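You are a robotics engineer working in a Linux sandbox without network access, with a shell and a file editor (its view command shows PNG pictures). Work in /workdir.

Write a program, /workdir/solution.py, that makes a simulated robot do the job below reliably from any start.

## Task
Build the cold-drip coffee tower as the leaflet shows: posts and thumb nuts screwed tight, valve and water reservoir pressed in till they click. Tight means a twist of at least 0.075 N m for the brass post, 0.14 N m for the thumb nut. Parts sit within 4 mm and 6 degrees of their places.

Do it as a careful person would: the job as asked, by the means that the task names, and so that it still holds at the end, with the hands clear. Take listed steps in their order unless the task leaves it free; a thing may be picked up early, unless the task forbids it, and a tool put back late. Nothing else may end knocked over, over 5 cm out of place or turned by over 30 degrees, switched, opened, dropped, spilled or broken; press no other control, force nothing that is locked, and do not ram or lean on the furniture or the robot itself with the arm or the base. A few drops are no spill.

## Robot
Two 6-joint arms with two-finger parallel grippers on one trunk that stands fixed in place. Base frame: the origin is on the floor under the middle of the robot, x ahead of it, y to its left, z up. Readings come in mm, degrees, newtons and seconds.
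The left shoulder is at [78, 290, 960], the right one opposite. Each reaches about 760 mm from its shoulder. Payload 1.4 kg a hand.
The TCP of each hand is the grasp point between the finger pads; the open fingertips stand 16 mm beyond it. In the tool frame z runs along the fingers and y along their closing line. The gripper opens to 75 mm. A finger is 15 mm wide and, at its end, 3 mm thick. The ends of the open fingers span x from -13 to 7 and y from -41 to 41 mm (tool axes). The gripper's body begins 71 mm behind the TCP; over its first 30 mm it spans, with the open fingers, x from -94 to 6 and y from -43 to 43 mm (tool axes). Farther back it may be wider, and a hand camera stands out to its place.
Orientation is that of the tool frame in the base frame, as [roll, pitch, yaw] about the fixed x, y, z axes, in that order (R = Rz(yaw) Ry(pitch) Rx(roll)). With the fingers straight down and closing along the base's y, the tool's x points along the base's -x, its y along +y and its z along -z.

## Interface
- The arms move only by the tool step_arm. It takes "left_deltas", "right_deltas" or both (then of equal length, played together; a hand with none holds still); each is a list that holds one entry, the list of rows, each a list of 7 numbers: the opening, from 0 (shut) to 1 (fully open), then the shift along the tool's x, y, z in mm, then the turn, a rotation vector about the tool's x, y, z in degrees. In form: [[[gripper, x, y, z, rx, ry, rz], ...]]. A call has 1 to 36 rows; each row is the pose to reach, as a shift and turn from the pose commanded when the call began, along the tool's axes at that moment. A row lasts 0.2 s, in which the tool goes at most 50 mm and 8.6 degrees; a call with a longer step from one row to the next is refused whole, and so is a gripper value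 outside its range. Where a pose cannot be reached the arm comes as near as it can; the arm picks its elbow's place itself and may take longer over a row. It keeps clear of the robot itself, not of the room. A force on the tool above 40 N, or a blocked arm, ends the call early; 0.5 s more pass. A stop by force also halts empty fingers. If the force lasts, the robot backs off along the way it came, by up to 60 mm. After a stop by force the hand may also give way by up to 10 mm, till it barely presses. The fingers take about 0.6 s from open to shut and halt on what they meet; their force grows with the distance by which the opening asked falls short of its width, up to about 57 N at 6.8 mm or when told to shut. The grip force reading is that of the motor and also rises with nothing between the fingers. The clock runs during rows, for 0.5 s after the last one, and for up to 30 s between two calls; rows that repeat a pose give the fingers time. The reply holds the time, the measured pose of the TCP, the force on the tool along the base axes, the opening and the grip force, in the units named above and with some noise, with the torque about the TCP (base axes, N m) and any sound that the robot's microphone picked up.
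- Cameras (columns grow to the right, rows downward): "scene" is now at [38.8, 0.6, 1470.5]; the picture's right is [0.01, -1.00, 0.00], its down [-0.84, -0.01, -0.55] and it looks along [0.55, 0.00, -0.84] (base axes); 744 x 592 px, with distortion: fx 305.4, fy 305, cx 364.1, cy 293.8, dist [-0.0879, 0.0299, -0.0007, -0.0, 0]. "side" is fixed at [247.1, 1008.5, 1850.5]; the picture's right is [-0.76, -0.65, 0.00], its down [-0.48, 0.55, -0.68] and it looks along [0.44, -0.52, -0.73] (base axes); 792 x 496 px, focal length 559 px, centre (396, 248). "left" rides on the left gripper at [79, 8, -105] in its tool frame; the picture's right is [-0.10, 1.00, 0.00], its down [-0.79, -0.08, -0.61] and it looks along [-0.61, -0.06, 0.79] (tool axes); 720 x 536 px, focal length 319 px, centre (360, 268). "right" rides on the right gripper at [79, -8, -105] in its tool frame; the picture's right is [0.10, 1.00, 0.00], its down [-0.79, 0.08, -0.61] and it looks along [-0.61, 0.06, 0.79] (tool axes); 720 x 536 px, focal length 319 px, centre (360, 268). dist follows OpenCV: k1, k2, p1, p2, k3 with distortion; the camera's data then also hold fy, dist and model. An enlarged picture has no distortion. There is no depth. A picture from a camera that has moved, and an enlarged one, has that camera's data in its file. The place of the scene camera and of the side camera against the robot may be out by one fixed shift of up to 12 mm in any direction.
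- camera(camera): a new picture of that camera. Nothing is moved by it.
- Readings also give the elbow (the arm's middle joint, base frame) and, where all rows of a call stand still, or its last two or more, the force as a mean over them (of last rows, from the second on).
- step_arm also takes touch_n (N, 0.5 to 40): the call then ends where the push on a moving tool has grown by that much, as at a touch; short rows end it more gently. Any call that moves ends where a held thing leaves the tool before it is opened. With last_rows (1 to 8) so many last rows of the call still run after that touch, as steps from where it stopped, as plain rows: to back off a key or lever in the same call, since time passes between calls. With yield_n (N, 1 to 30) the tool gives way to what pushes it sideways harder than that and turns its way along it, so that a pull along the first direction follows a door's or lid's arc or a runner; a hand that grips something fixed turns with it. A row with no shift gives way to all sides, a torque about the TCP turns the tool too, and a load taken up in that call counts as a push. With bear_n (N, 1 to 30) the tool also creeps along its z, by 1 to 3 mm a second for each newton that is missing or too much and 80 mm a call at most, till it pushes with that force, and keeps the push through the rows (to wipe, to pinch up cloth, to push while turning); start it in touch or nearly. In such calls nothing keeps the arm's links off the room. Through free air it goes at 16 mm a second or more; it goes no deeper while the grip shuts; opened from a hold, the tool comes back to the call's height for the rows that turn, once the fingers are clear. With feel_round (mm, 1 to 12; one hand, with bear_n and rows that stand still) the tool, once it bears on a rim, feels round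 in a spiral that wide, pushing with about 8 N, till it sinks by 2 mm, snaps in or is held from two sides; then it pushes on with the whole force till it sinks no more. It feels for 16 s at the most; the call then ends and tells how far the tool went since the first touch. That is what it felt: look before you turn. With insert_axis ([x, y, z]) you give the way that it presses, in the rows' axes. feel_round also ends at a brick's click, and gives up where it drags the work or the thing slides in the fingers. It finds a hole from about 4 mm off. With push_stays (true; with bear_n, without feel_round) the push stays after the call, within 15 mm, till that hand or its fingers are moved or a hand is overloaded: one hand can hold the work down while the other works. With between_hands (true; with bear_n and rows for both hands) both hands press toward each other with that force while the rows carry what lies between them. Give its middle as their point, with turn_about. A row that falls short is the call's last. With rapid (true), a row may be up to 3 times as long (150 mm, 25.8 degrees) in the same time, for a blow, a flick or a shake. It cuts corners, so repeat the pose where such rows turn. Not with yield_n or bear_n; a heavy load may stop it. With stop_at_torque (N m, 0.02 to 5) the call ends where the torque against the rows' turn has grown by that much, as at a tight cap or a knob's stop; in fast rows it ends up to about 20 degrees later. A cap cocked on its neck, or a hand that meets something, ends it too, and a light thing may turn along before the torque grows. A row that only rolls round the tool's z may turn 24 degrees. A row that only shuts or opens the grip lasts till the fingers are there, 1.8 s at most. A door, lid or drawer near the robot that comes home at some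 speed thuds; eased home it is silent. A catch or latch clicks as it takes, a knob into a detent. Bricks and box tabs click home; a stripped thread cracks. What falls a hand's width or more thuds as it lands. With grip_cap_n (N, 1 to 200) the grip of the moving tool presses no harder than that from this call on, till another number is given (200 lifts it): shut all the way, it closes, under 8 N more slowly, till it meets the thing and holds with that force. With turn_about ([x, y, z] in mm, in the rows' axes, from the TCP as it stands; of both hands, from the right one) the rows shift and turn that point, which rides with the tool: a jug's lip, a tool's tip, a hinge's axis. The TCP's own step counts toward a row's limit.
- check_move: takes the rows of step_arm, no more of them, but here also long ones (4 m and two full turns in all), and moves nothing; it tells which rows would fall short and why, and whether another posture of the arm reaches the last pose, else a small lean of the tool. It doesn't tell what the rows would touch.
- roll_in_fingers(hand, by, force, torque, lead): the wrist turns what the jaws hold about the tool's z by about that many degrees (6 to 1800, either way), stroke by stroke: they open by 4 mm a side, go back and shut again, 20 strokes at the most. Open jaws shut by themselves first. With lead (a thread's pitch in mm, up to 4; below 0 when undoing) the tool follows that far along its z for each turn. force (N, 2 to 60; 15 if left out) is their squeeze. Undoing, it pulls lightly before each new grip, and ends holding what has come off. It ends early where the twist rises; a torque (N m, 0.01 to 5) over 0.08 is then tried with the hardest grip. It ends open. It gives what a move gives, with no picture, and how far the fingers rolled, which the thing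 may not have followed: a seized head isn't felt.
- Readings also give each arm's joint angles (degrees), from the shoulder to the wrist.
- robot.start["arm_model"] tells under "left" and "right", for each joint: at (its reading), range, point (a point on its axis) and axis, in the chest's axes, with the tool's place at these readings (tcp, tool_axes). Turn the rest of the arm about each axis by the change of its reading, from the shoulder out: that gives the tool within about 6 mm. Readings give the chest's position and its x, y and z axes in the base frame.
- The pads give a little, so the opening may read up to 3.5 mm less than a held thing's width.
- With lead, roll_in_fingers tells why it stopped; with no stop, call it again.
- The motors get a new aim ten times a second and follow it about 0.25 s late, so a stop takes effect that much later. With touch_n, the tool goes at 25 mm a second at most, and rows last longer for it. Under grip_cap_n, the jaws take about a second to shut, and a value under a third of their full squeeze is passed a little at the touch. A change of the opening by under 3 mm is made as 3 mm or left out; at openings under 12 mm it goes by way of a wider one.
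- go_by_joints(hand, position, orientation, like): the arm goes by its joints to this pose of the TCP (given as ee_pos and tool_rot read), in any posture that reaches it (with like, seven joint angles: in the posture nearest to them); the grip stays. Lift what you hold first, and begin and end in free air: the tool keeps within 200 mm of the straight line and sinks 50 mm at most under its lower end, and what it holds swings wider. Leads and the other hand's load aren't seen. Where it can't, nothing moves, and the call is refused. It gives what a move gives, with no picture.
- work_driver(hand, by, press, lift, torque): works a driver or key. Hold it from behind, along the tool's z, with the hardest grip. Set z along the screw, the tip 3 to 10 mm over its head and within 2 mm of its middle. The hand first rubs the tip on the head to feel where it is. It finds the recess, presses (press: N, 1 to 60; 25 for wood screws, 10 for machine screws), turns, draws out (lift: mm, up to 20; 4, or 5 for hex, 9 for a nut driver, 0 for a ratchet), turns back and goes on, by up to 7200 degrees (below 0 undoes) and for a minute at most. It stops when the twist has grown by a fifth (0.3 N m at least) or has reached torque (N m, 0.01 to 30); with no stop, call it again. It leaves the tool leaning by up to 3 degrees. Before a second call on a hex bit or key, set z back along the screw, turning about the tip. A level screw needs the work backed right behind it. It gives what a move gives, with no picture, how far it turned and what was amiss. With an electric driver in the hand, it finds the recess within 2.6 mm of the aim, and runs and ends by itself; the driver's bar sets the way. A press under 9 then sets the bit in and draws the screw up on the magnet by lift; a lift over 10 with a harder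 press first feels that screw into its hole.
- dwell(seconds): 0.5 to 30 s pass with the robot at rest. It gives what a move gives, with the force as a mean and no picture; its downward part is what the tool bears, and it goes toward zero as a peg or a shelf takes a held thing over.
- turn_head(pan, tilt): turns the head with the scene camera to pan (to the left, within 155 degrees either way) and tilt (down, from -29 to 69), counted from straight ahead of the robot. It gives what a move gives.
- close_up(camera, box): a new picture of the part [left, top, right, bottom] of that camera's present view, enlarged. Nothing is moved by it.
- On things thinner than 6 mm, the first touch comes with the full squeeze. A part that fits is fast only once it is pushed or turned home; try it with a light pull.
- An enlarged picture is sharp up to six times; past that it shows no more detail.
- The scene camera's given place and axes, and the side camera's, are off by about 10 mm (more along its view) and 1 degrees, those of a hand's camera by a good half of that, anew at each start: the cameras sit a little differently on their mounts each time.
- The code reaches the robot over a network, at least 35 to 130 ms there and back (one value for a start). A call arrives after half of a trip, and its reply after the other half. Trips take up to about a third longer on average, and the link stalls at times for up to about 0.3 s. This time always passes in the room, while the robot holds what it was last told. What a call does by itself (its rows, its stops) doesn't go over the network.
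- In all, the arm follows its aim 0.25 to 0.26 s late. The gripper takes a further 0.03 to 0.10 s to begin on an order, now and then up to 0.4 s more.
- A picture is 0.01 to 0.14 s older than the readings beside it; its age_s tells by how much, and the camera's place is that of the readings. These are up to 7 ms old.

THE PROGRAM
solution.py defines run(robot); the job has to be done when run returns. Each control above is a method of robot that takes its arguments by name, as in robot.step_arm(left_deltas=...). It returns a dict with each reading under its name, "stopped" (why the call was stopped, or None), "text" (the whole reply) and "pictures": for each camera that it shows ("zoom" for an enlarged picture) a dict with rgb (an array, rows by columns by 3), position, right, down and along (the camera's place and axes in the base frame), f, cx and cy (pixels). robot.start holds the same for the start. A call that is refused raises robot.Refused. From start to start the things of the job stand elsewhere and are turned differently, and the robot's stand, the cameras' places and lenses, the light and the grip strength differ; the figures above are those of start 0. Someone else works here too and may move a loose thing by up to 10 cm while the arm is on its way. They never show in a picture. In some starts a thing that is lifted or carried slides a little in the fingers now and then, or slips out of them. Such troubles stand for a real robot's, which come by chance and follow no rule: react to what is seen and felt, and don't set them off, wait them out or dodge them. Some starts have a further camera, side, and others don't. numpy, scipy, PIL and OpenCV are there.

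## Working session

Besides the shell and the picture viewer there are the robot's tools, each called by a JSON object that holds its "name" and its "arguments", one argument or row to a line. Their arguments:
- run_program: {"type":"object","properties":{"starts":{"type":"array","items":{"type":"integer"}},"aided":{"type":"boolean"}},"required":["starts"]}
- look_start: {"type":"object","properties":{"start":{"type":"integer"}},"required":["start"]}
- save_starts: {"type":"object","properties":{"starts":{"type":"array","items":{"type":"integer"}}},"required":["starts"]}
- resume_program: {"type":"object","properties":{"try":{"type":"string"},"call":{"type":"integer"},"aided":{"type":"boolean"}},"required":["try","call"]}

Start 0 reads:
time_s: 0.0
left_ee_pos: [300.0, 145.1, 1011.5]
left_tool_rot: [-179.5, 0.0, -180.0]
left_wrist_force: [-1.0, 0.1, -0.2]
left_ft_torque: [0.02, 0.03, -0.02]
left_finger_gap: 74.9
left_finger_force: 0.1
left_joint angles: [28.4, 11.5, 0.0, 84.8, 83.5, 89.6, 28.4]
left_elbow: [124.1, 265.1, 1218.8]
right_ee_pos: [269.2, -456.9, 997.0]
right_tool_rot: [-179.5, 0.0, 179.8]
right_wrist_force: [0.4, -0.2, -0.2]
right_ft_torque: [0.0, 0.01, 0.02]
right_finger_gap: 74.9
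right_finger_force: 0.0
right_joint angles: [-31.5, 5.5, 0.0, 95.0, 79.3, 90.4, -31.4]
right_elbow: [98.9, -324.0, 1222.9]
chest position: [-0.1, -0.0, 960.1]
chest axes: [[1.0, -0.0002, 0.0], [0.0002, 1.0, 0.0], [0.0, 0.0, 1.0]]
head pan, tilt: [0.4, 56.9]
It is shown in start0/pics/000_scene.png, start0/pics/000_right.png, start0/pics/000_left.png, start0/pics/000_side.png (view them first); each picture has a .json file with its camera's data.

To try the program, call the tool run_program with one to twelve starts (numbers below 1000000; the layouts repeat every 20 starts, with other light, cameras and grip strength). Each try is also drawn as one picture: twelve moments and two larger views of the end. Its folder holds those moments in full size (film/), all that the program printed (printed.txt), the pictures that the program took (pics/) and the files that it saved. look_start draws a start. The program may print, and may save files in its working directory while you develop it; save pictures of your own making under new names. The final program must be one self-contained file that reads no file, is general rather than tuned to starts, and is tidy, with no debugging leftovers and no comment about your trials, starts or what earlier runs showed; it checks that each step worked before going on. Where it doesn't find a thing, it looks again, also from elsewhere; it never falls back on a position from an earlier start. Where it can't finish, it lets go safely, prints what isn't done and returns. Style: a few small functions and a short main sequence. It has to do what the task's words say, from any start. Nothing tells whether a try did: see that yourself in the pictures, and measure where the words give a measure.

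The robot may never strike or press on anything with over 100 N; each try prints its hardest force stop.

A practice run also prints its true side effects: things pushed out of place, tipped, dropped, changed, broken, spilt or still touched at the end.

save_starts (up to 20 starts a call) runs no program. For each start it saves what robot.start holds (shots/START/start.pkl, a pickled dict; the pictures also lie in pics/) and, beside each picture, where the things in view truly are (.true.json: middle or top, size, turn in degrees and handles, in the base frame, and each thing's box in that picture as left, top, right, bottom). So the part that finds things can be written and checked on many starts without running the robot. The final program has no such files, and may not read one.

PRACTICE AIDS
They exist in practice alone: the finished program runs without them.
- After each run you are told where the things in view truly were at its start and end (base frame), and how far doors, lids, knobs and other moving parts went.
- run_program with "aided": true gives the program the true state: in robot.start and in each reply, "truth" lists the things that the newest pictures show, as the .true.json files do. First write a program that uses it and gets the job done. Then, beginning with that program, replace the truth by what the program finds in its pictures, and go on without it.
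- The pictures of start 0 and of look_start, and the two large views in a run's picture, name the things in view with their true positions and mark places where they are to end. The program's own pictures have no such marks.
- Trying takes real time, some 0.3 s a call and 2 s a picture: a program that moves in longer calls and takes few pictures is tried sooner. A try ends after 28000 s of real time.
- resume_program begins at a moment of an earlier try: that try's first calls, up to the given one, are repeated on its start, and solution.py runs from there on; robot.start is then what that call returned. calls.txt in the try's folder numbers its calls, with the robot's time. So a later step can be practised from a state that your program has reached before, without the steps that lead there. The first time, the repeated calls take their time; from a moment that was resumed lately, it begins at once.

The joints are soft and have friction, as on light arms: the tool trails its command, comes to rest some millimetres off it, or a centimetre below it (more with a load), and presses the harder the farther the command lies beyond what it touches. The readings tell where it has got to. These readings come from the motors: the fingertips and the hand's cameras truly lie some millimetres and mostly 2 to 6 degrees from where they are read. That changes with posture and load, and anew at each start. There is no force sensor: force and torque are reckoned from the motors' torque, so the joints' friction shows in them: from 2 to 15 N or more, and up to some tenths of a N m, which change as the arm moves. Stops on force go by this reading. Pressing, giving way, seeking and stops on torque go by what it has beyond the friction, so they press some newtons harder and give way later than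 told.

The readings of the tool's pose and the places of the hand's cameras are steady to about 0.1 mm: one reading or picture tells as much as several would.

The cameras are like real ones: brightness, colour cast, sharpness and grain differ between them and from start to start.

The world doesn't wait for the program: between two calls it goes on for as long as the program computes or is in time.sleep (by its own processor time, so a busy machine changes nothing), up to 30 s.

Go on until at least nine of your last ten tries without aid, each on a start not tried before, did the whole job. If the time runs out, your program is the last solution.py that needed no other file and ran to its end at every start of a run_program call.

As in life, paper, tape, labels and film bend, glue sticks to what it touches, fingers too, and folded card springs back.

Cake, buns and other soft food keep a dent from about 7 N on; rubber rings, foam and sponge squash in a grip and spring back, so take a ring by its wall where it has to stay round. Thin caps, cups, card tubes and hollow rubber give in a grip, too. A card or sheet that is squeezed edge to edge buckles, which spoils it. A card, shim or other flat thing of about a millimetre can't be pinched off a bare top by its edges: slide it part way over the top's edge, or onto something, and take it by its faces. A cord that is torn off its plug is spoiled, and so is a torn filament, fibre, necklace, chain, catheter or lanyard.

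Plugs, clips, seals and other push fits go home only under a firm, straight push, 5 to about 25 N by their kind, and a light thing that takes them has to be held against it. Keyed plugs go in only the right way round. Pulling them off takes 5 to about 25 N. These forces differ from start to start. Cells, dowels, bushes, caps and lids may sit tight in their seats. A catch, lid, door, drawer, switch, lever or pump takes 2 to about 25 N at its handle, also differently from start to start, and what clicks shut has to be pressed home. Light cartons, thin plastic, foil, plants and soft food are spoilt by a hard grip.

```bash
cd /workdir; ls -laR . | head -50; cat start0/pics/*.json; nproc; free -g; python3 --version; pip list 2>/dev/null
```

```text
.:
total 16
drwxr-xr-x  4 agent agent 4096 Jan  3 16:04 .
drwxr-xr-x 22 root  root  4096 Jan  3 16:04 ..
drwxr-xr-x  2 agent agent 4096 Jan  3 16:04 pics
drwxr-xr-x  3 agent agent 4096 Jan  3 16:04 start0

./pics:
total 8
drwxr-xr-x 2 agent agent 4096 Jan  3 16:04 .
drwxr-xr-x 4 agent agent 4096 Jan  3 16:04 ..

./start0:
total 12
drwxr-xr-x 3 agent agent 4096 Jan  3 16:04 .
drwxr-xr-x 4 agent agent 4096 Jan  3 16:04 ..
drwxr-xr-x 2 agent agent 4096 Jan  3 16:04 pics

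./start0/pics:
total 2372
drwxr-xr-x 2 agent agent   4096 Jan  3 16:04 .
drwxr-xr-x 3 agent agent   4096 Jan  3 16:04 ..
-rw-r--r-- 1 agent agent    197 Jan  1  1970 000_left.json
-rw-r--r-- 1 agent agent 606584 Jan  1  1970 000_left.png
-rw-r--r-- 1 agent agent    198 Jan  1  1970 000_right.json
-rw-r--r-- 1 agent agent 512466 Jan  1  1970 000_right.png
-rw-r--r-- 1 agent agent    264 Jan  1  1970 000_scene.json
-rw-r--r-- 1 agent agent 608423 Jan  1  1970 000_scene.png
-rw-r--r-- 1 agent agent    196 Jan  1  1970 000_side.json
-rw-r--r-- 1 agent agent 663821 Jan  1  1970 000_side.png
{"position": [220.5, 153.6, 1116.4], "right": [0.0973, 0.9953, -0.009], "down": [0.7877, -0.0714, 0.6119], "along": [0.6083, -0.0667, -0.7909], "f": 318.9, "cx": 360.0, "cy": 268.0, "age_s": 0.035}{"position": [189.4, -464.6, 1101.5], "right": [-0.0952, 0.9954, -0.0085], "down": [0.7873, 0.0806, 0.6113], "along": [0.6092, 0.0515, -0.7913], "f": 318.9, "cx": 360.0, "cy": 268.0, "age_s": 0.023}{"position": [38.8, 0.6, 1470.5], "right": [0.0066, -1.0, 0.0], "down": [-0.838, -0.0055, -0.5457], "along": [0.5456, 0.0036, -0.838], "f": 305.4, "cx": 364.1, "cy": 293.8, "fy": 305.0, "dist": [-0.0879, 0.0299, -0.0007, -0.0, 0], "model": "radial", "age_s": 0.03}{"position": [247.1, 1008.5, 1850.5], "right": [-0.7568, -0.6537, 0.0], "down": [-0.479, 0.5545, -0.6805], "along": [0.4448, -0.515, -0.7327], "f": 559.0, "cx": 396.0, "cy": 248.0, "age_s": 0.076}2
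               total        used        free      shared  buff/cache   available
Mem:               3           0           3           0           0           3
Swap:              0           0           0
Python 3.13.15
```

View /workdir/start0/pics/000_scene.png

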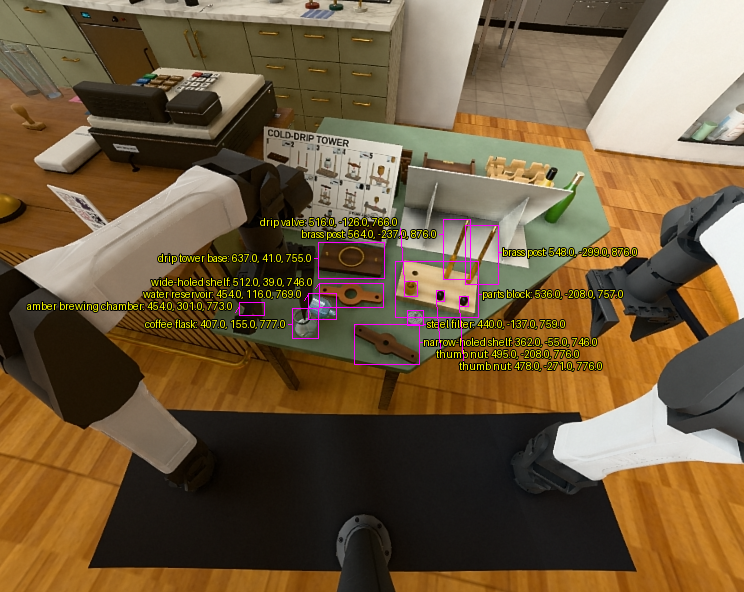

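View /workdir/start0/pics/000_right.png

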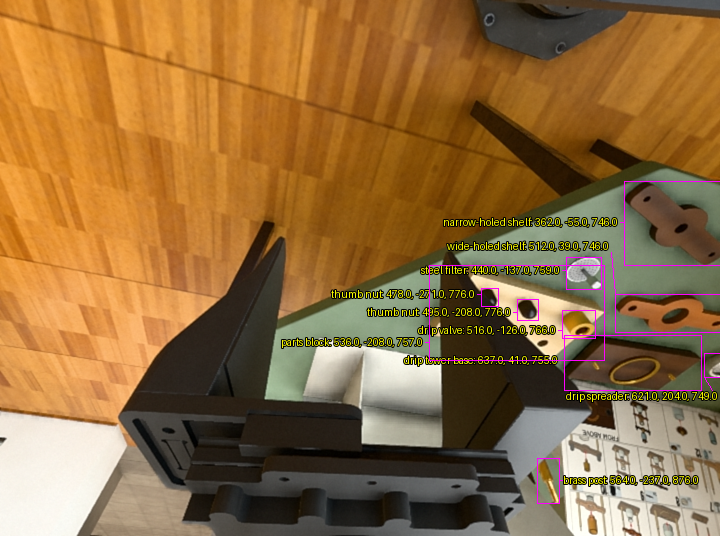

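View /workdir/start0/pics/000_left.png

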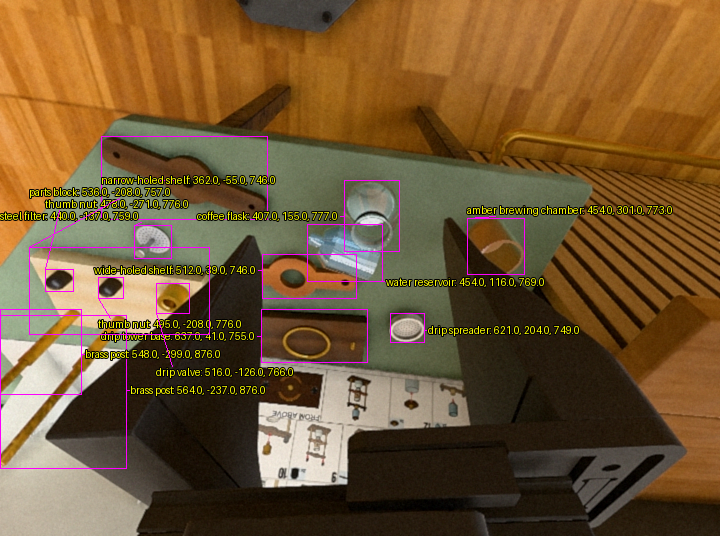

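View /workdir/start0/pics/000_side.png

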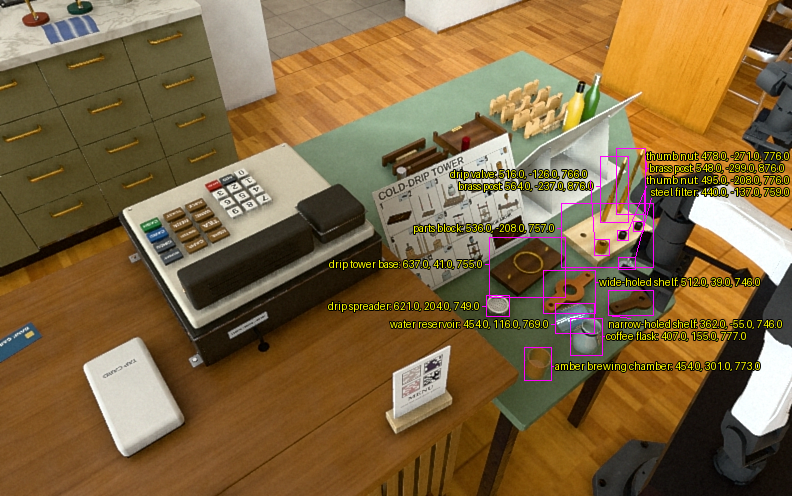

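{"name": "save_starts", "arguments": {
  "starts": [0,1,2,3,4,5,6,7,8,9,10,11,12,13,14,15,16,17,18,19]
}}

```text
shots/0: start.pkl, pics/000_scene.true.json, pics/000_right.true.json, pics/000_left.true.json, pics/000_side.true.json
shots/1: start.pkl, pics/000_scene.true.json, pics/000_right.true.json, pics/000_left.true.json, pics/000_side.true.json
shots/2: start.pkl, pics/000_scene.true.json, pics/000_right.true.json, pics/000_left.true.json, pics/000_side.true.json
shots/3: start.pkl, pics/000_scene.true.json, pics/000_right.true.json, pics/000_left.true.json, pics/000_side.true.json
shots/4: start.pkl, pics/000_scene.true.json, pics/000_right.true.json, pics/000_left.true.json, pics/000_side.true.json
shots/5: start.pkl, pics/000_scene.true.json, pics/000_right.true.json, pics/000_left.true.json, pics/000_side.true.json
shots/6: start.pkl, pics/000_scene.true.json, pics/000_right.true.json, pics/000_left.true.json, pics/000_side.true.json
shots/7: start.pkl, pics/000_scene.true.json, pics/000_right.true.json, pics/000_left.true.json, pics/000_side.true.json
shots/8: start.pkl, pics/000_scene.true.json, pics/000_right.true.json, pics/000_left.true.json, pics/000_side.true.json
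shots/9: start.pkl, pics/000_scene.true.json, pics/000_right.true.json, pics/000_left.true.json, pics/000_side.true.json
shots/10: start.pkl, pics/000_scene.true.json, pics/000_right.true.json, pics/000_left.true.json, pics/000_side.true.json
shots/11: start.pkl, pics/000_scene.true.json, pics/000_right.true.json, pics/000_left.true.json, pics/000_side.true.json
shots/12: start.pkl, pics/000_scene.true.json, pics/000_right.true.json, pics/000_left.true.json, pics/000_side.true.json
shots/13: start.pkl, pics/000_scene.true.json, pics/000_right.true.json, pics/000_left.true.json, pics/000_side.true.json
shots/14: start.pkl, pics/000_scene.true.json, pics/000_right.true.json, pics/000_left.true.json, pics/000_side.true.json
shots/15: start.pkl, pics/000_scene.true.json, pics/000_right.true.json, pics/000_left.true.json, pics/000_side.true.json
shots/16: start.pkl, pics/000_scene.true.json, pics/000_right.true.json, pics/000_left.true.json, pics/000_side.true.json
shots/17: start.pkl, pics/000_scene.true.json, pics/000_right.true.json, pics/000_left.true.json, pics/000_side.true.json
shots/18: start.pkl, pics/000_scene.true.json, pics/000_right.true.json, pics/000_left.true.json, pics/000_side.true.json
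shots/19: start.pkl, pics/000_scene.true.json, pics/000_right.true.json, pics/000_left.true.json, pics/000_side.true.json
```

{"name": "run_program", "arguments": {
  "starts": [0],
  "aided": true
}}

```text
start 0: the program ran to its end; ended at 0 s after 4 calls; force stops 0; side effects: none; picture: runs/002_start0/film.png
truly, at the start (base frame, mm): drip tower base middle [637.0, 41.0, 755.0], turned -98.0 degrees; wide-holed shelf middle [512.0, 39.0, 746.0], turned -98.0 degrees; narrow-holed shelf middle [362.0, -55.0, 746.0], turned 62.0 degrees; coffee flask middle [407.0, 155.0, 777.0], turned -158.0 degrees; amber brewing chamber middle [454.0, 301.0, 773.0], turned 19.0 degrees; steel filter middle [440.0, -137.0, 759.0], turned -101.0 degrees; drip spreader middle [621.0, 204.0, 749.0], turned -122.0 degrees; brass post middle [564.0, -237.0, 876.0], turned -105.0 degrees; thumb nut middle [495.0, -208.0, 776.0], turned -105.0 degrees; brass post middle [548.0, -299.0, 876.0], turned -105.0 degrees; thumb nut middle [478.0, -271.0, 776.0], turned -105.0 degrees; drip valve middle [516.0, -126.0, 766.0], turned -105.0 degrees; water reservoir middle [454.0, 116.0, 769.0], turned 154.0 degrees; parts block middle [536.0, -208.0, 757.0], turned -105.0 degrees
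truly, at the end (base frame, mm): drip tower base middle [637.0, 41.0, 755.0], turned -98.0 degrees; wide-holed shelf middle [512.0, 39.0, 746.0], turned -98.0 degrees; narrow-holed shelf middle [362.0, -55.0, 746.0], turned 62.0 degrees; coffee flask middle [407.0, 155.0, 777.0], turned -158.0 degrees; amber brewing chamber middle [454.0, 301.0, 773.0], turned 19.0 degrees; steel filter middle [440.0, -137.0, 759.0], turned -101.0 degrees; drip spreader middle [621.0, 204.0, 749.0], turned -122.0 degrees; brass post middle [564.0, -237.0, 876.0], turned -105.0 degrees; thumb nut middle [495.0, -208.0, 776.0], turned -105.0 degrees; brass post middle [548.0, -299.0, 876.0], turned -105.0 degrees; thumb nut middle [478.0, -271.0, 776.0], turned -105.0 degrees; drip valve middle [516.0, -126.0, 766.0], turned -105.0 degrees; water reservoir middle [454.0, 116.0, 769.0], turned 154.0 degrees; parts block middle [536.0, -208.0, 757.0], turned -105.0 degrees
w': -122.0, 'tilt': 0, 'foot_top_z': [740.0, 759.0]}, {'name': 'brass post', 'centre': [564.0, -237.0, 876.0], 'size': [16.0, 16.0, 224.0], 'yaw': -105.0, 'tilt': 0, 'foot_top_z': [764.0, 988.0]}, {'name': 'thumb nut', 'centre': [495.0, -208.0, 776.0], 'size': [22.0, 22.0, 24.0], 'yaw': -105.0, 'tilt': 0, 'foot_top_z': [764.0, 788.0]}, {'name': 'brass post', 'centre': [548.0, -299.0, 876.0], 'size': [16.0, 16.0, 224.0], 'yaw': -105.0, 'tilt': 0, 'foot_top_z': [764.0, 988.0]}, {'name': 'thumb nut', 'centre': [478.0, -271.0, 776.0], 'size': [22.0, 22.0, 24.0], 'yaw': -105.0, 'tilt': 0, 'foot_top_z': [764.0, 788.0]}, {'name': 'drip valve', 'centre': [516.0, -126.0, 766.0], 'size': [32.0, 32.0, 48.0], 'yaw': -105.0, 'tilt': 0, 'foot_top_z': [742.0, 790.0]}, {'name': 'water reservoir', 'centre': [454.0, 116.0, 769.0], 'size':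 [58.0, 58.0, 85.0], 'yaw': 154.0, 'tilt': 90, 'foot_top_z': [737.0, 801.0]}, {'name': 'parts block', 'centre': [536.0, -208.0, 757.0], 'size': [220.0, 130.0, 34.0], 'yaw': -105.0, 'tilt': 0, 'foot_top_z': [740.0, 774.0]}]
arm_model {'left': {'at': [28.37, 11.51, 0.0, 84.75, 83.55, 89.56, 28.36], 'range': [[-148.0, 173.0], [-88.0, 118.0], [0.0, 0.0], [2.0, 175.0], [-88.0, 88.0], [2.0, 178.0], [-118.0, 118.0]], 'point': [[60.0, 300.0, -40.9], [77.6, 290.5, 0.0], [77.6, 290.5, 0.0], [123.9, 265.4, 258.7], [344.0, 146.6, 291.6], [379.0, 127.7, 217.7], [344.2, 146.2, 182.3]], 'axis': [[0.0, 0.0, -1.0], [0.4752, 0.8799, 0.0], [0.0, 0.0, 0.0], [0.4752, 0.8799, 0.0], [0.4752, 0.8799, 0.0], [0.8799, -0.4752, 0.0033], [0.0007, 0.0083, 1.0]], 'slides': [False, False, False, False, False, False, False], 'tcp': [300.1, 145.1, 51.3], 'tool_axes': [[-1.0, 0.0003, 0.0007], [0.0003, 1.0, -0.0083], [-0.0007, -0.0083, -1.0]]}, 'right': {'at': [-31.53, 5.5, 0.0, 94.98, 79.29, 90.41, -31.37], 'range': [[-148.0, 173.0], [-88.0, 118.0], [0.0, 0.0], [2.0, 175.0], [-88.0, 88.0], [2.0, 178.0], [-118.0, 118.0]], 'point': [[60.0, -300.0, -40.9], [77.1, -310.4, 0.0], [77.1, -310.4, 0.0], [98.6, -323.7, 262.8], [313.3, -455.3, 277.2], [347.2, -476.2, 203.4], [313.5, -455.8, 167.9]], 'axis': [[0.0, 0.0, 1.0], [0.5229, 0.8524, 0.0], [0.0, 0.0, 0.0], [0.5229, 0.8524, 0.0], [0.5229, 0.8524, 0.0], [-0.8524, 0.5229, -0.004], [-0.0003, -0.0081, -1.0]], 'slides': [False, False, False, False, False, False, False], 'tcp': [269.5, -456.8, 36.9], 'tool_axes': [[-1.0, 0.0027, 0.0003], [0.0027, 1.0, -0.0082], [-0.0003, -0.0081, -1.0]]}}
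4.32 times; it has an f, cx and cy of its own
```

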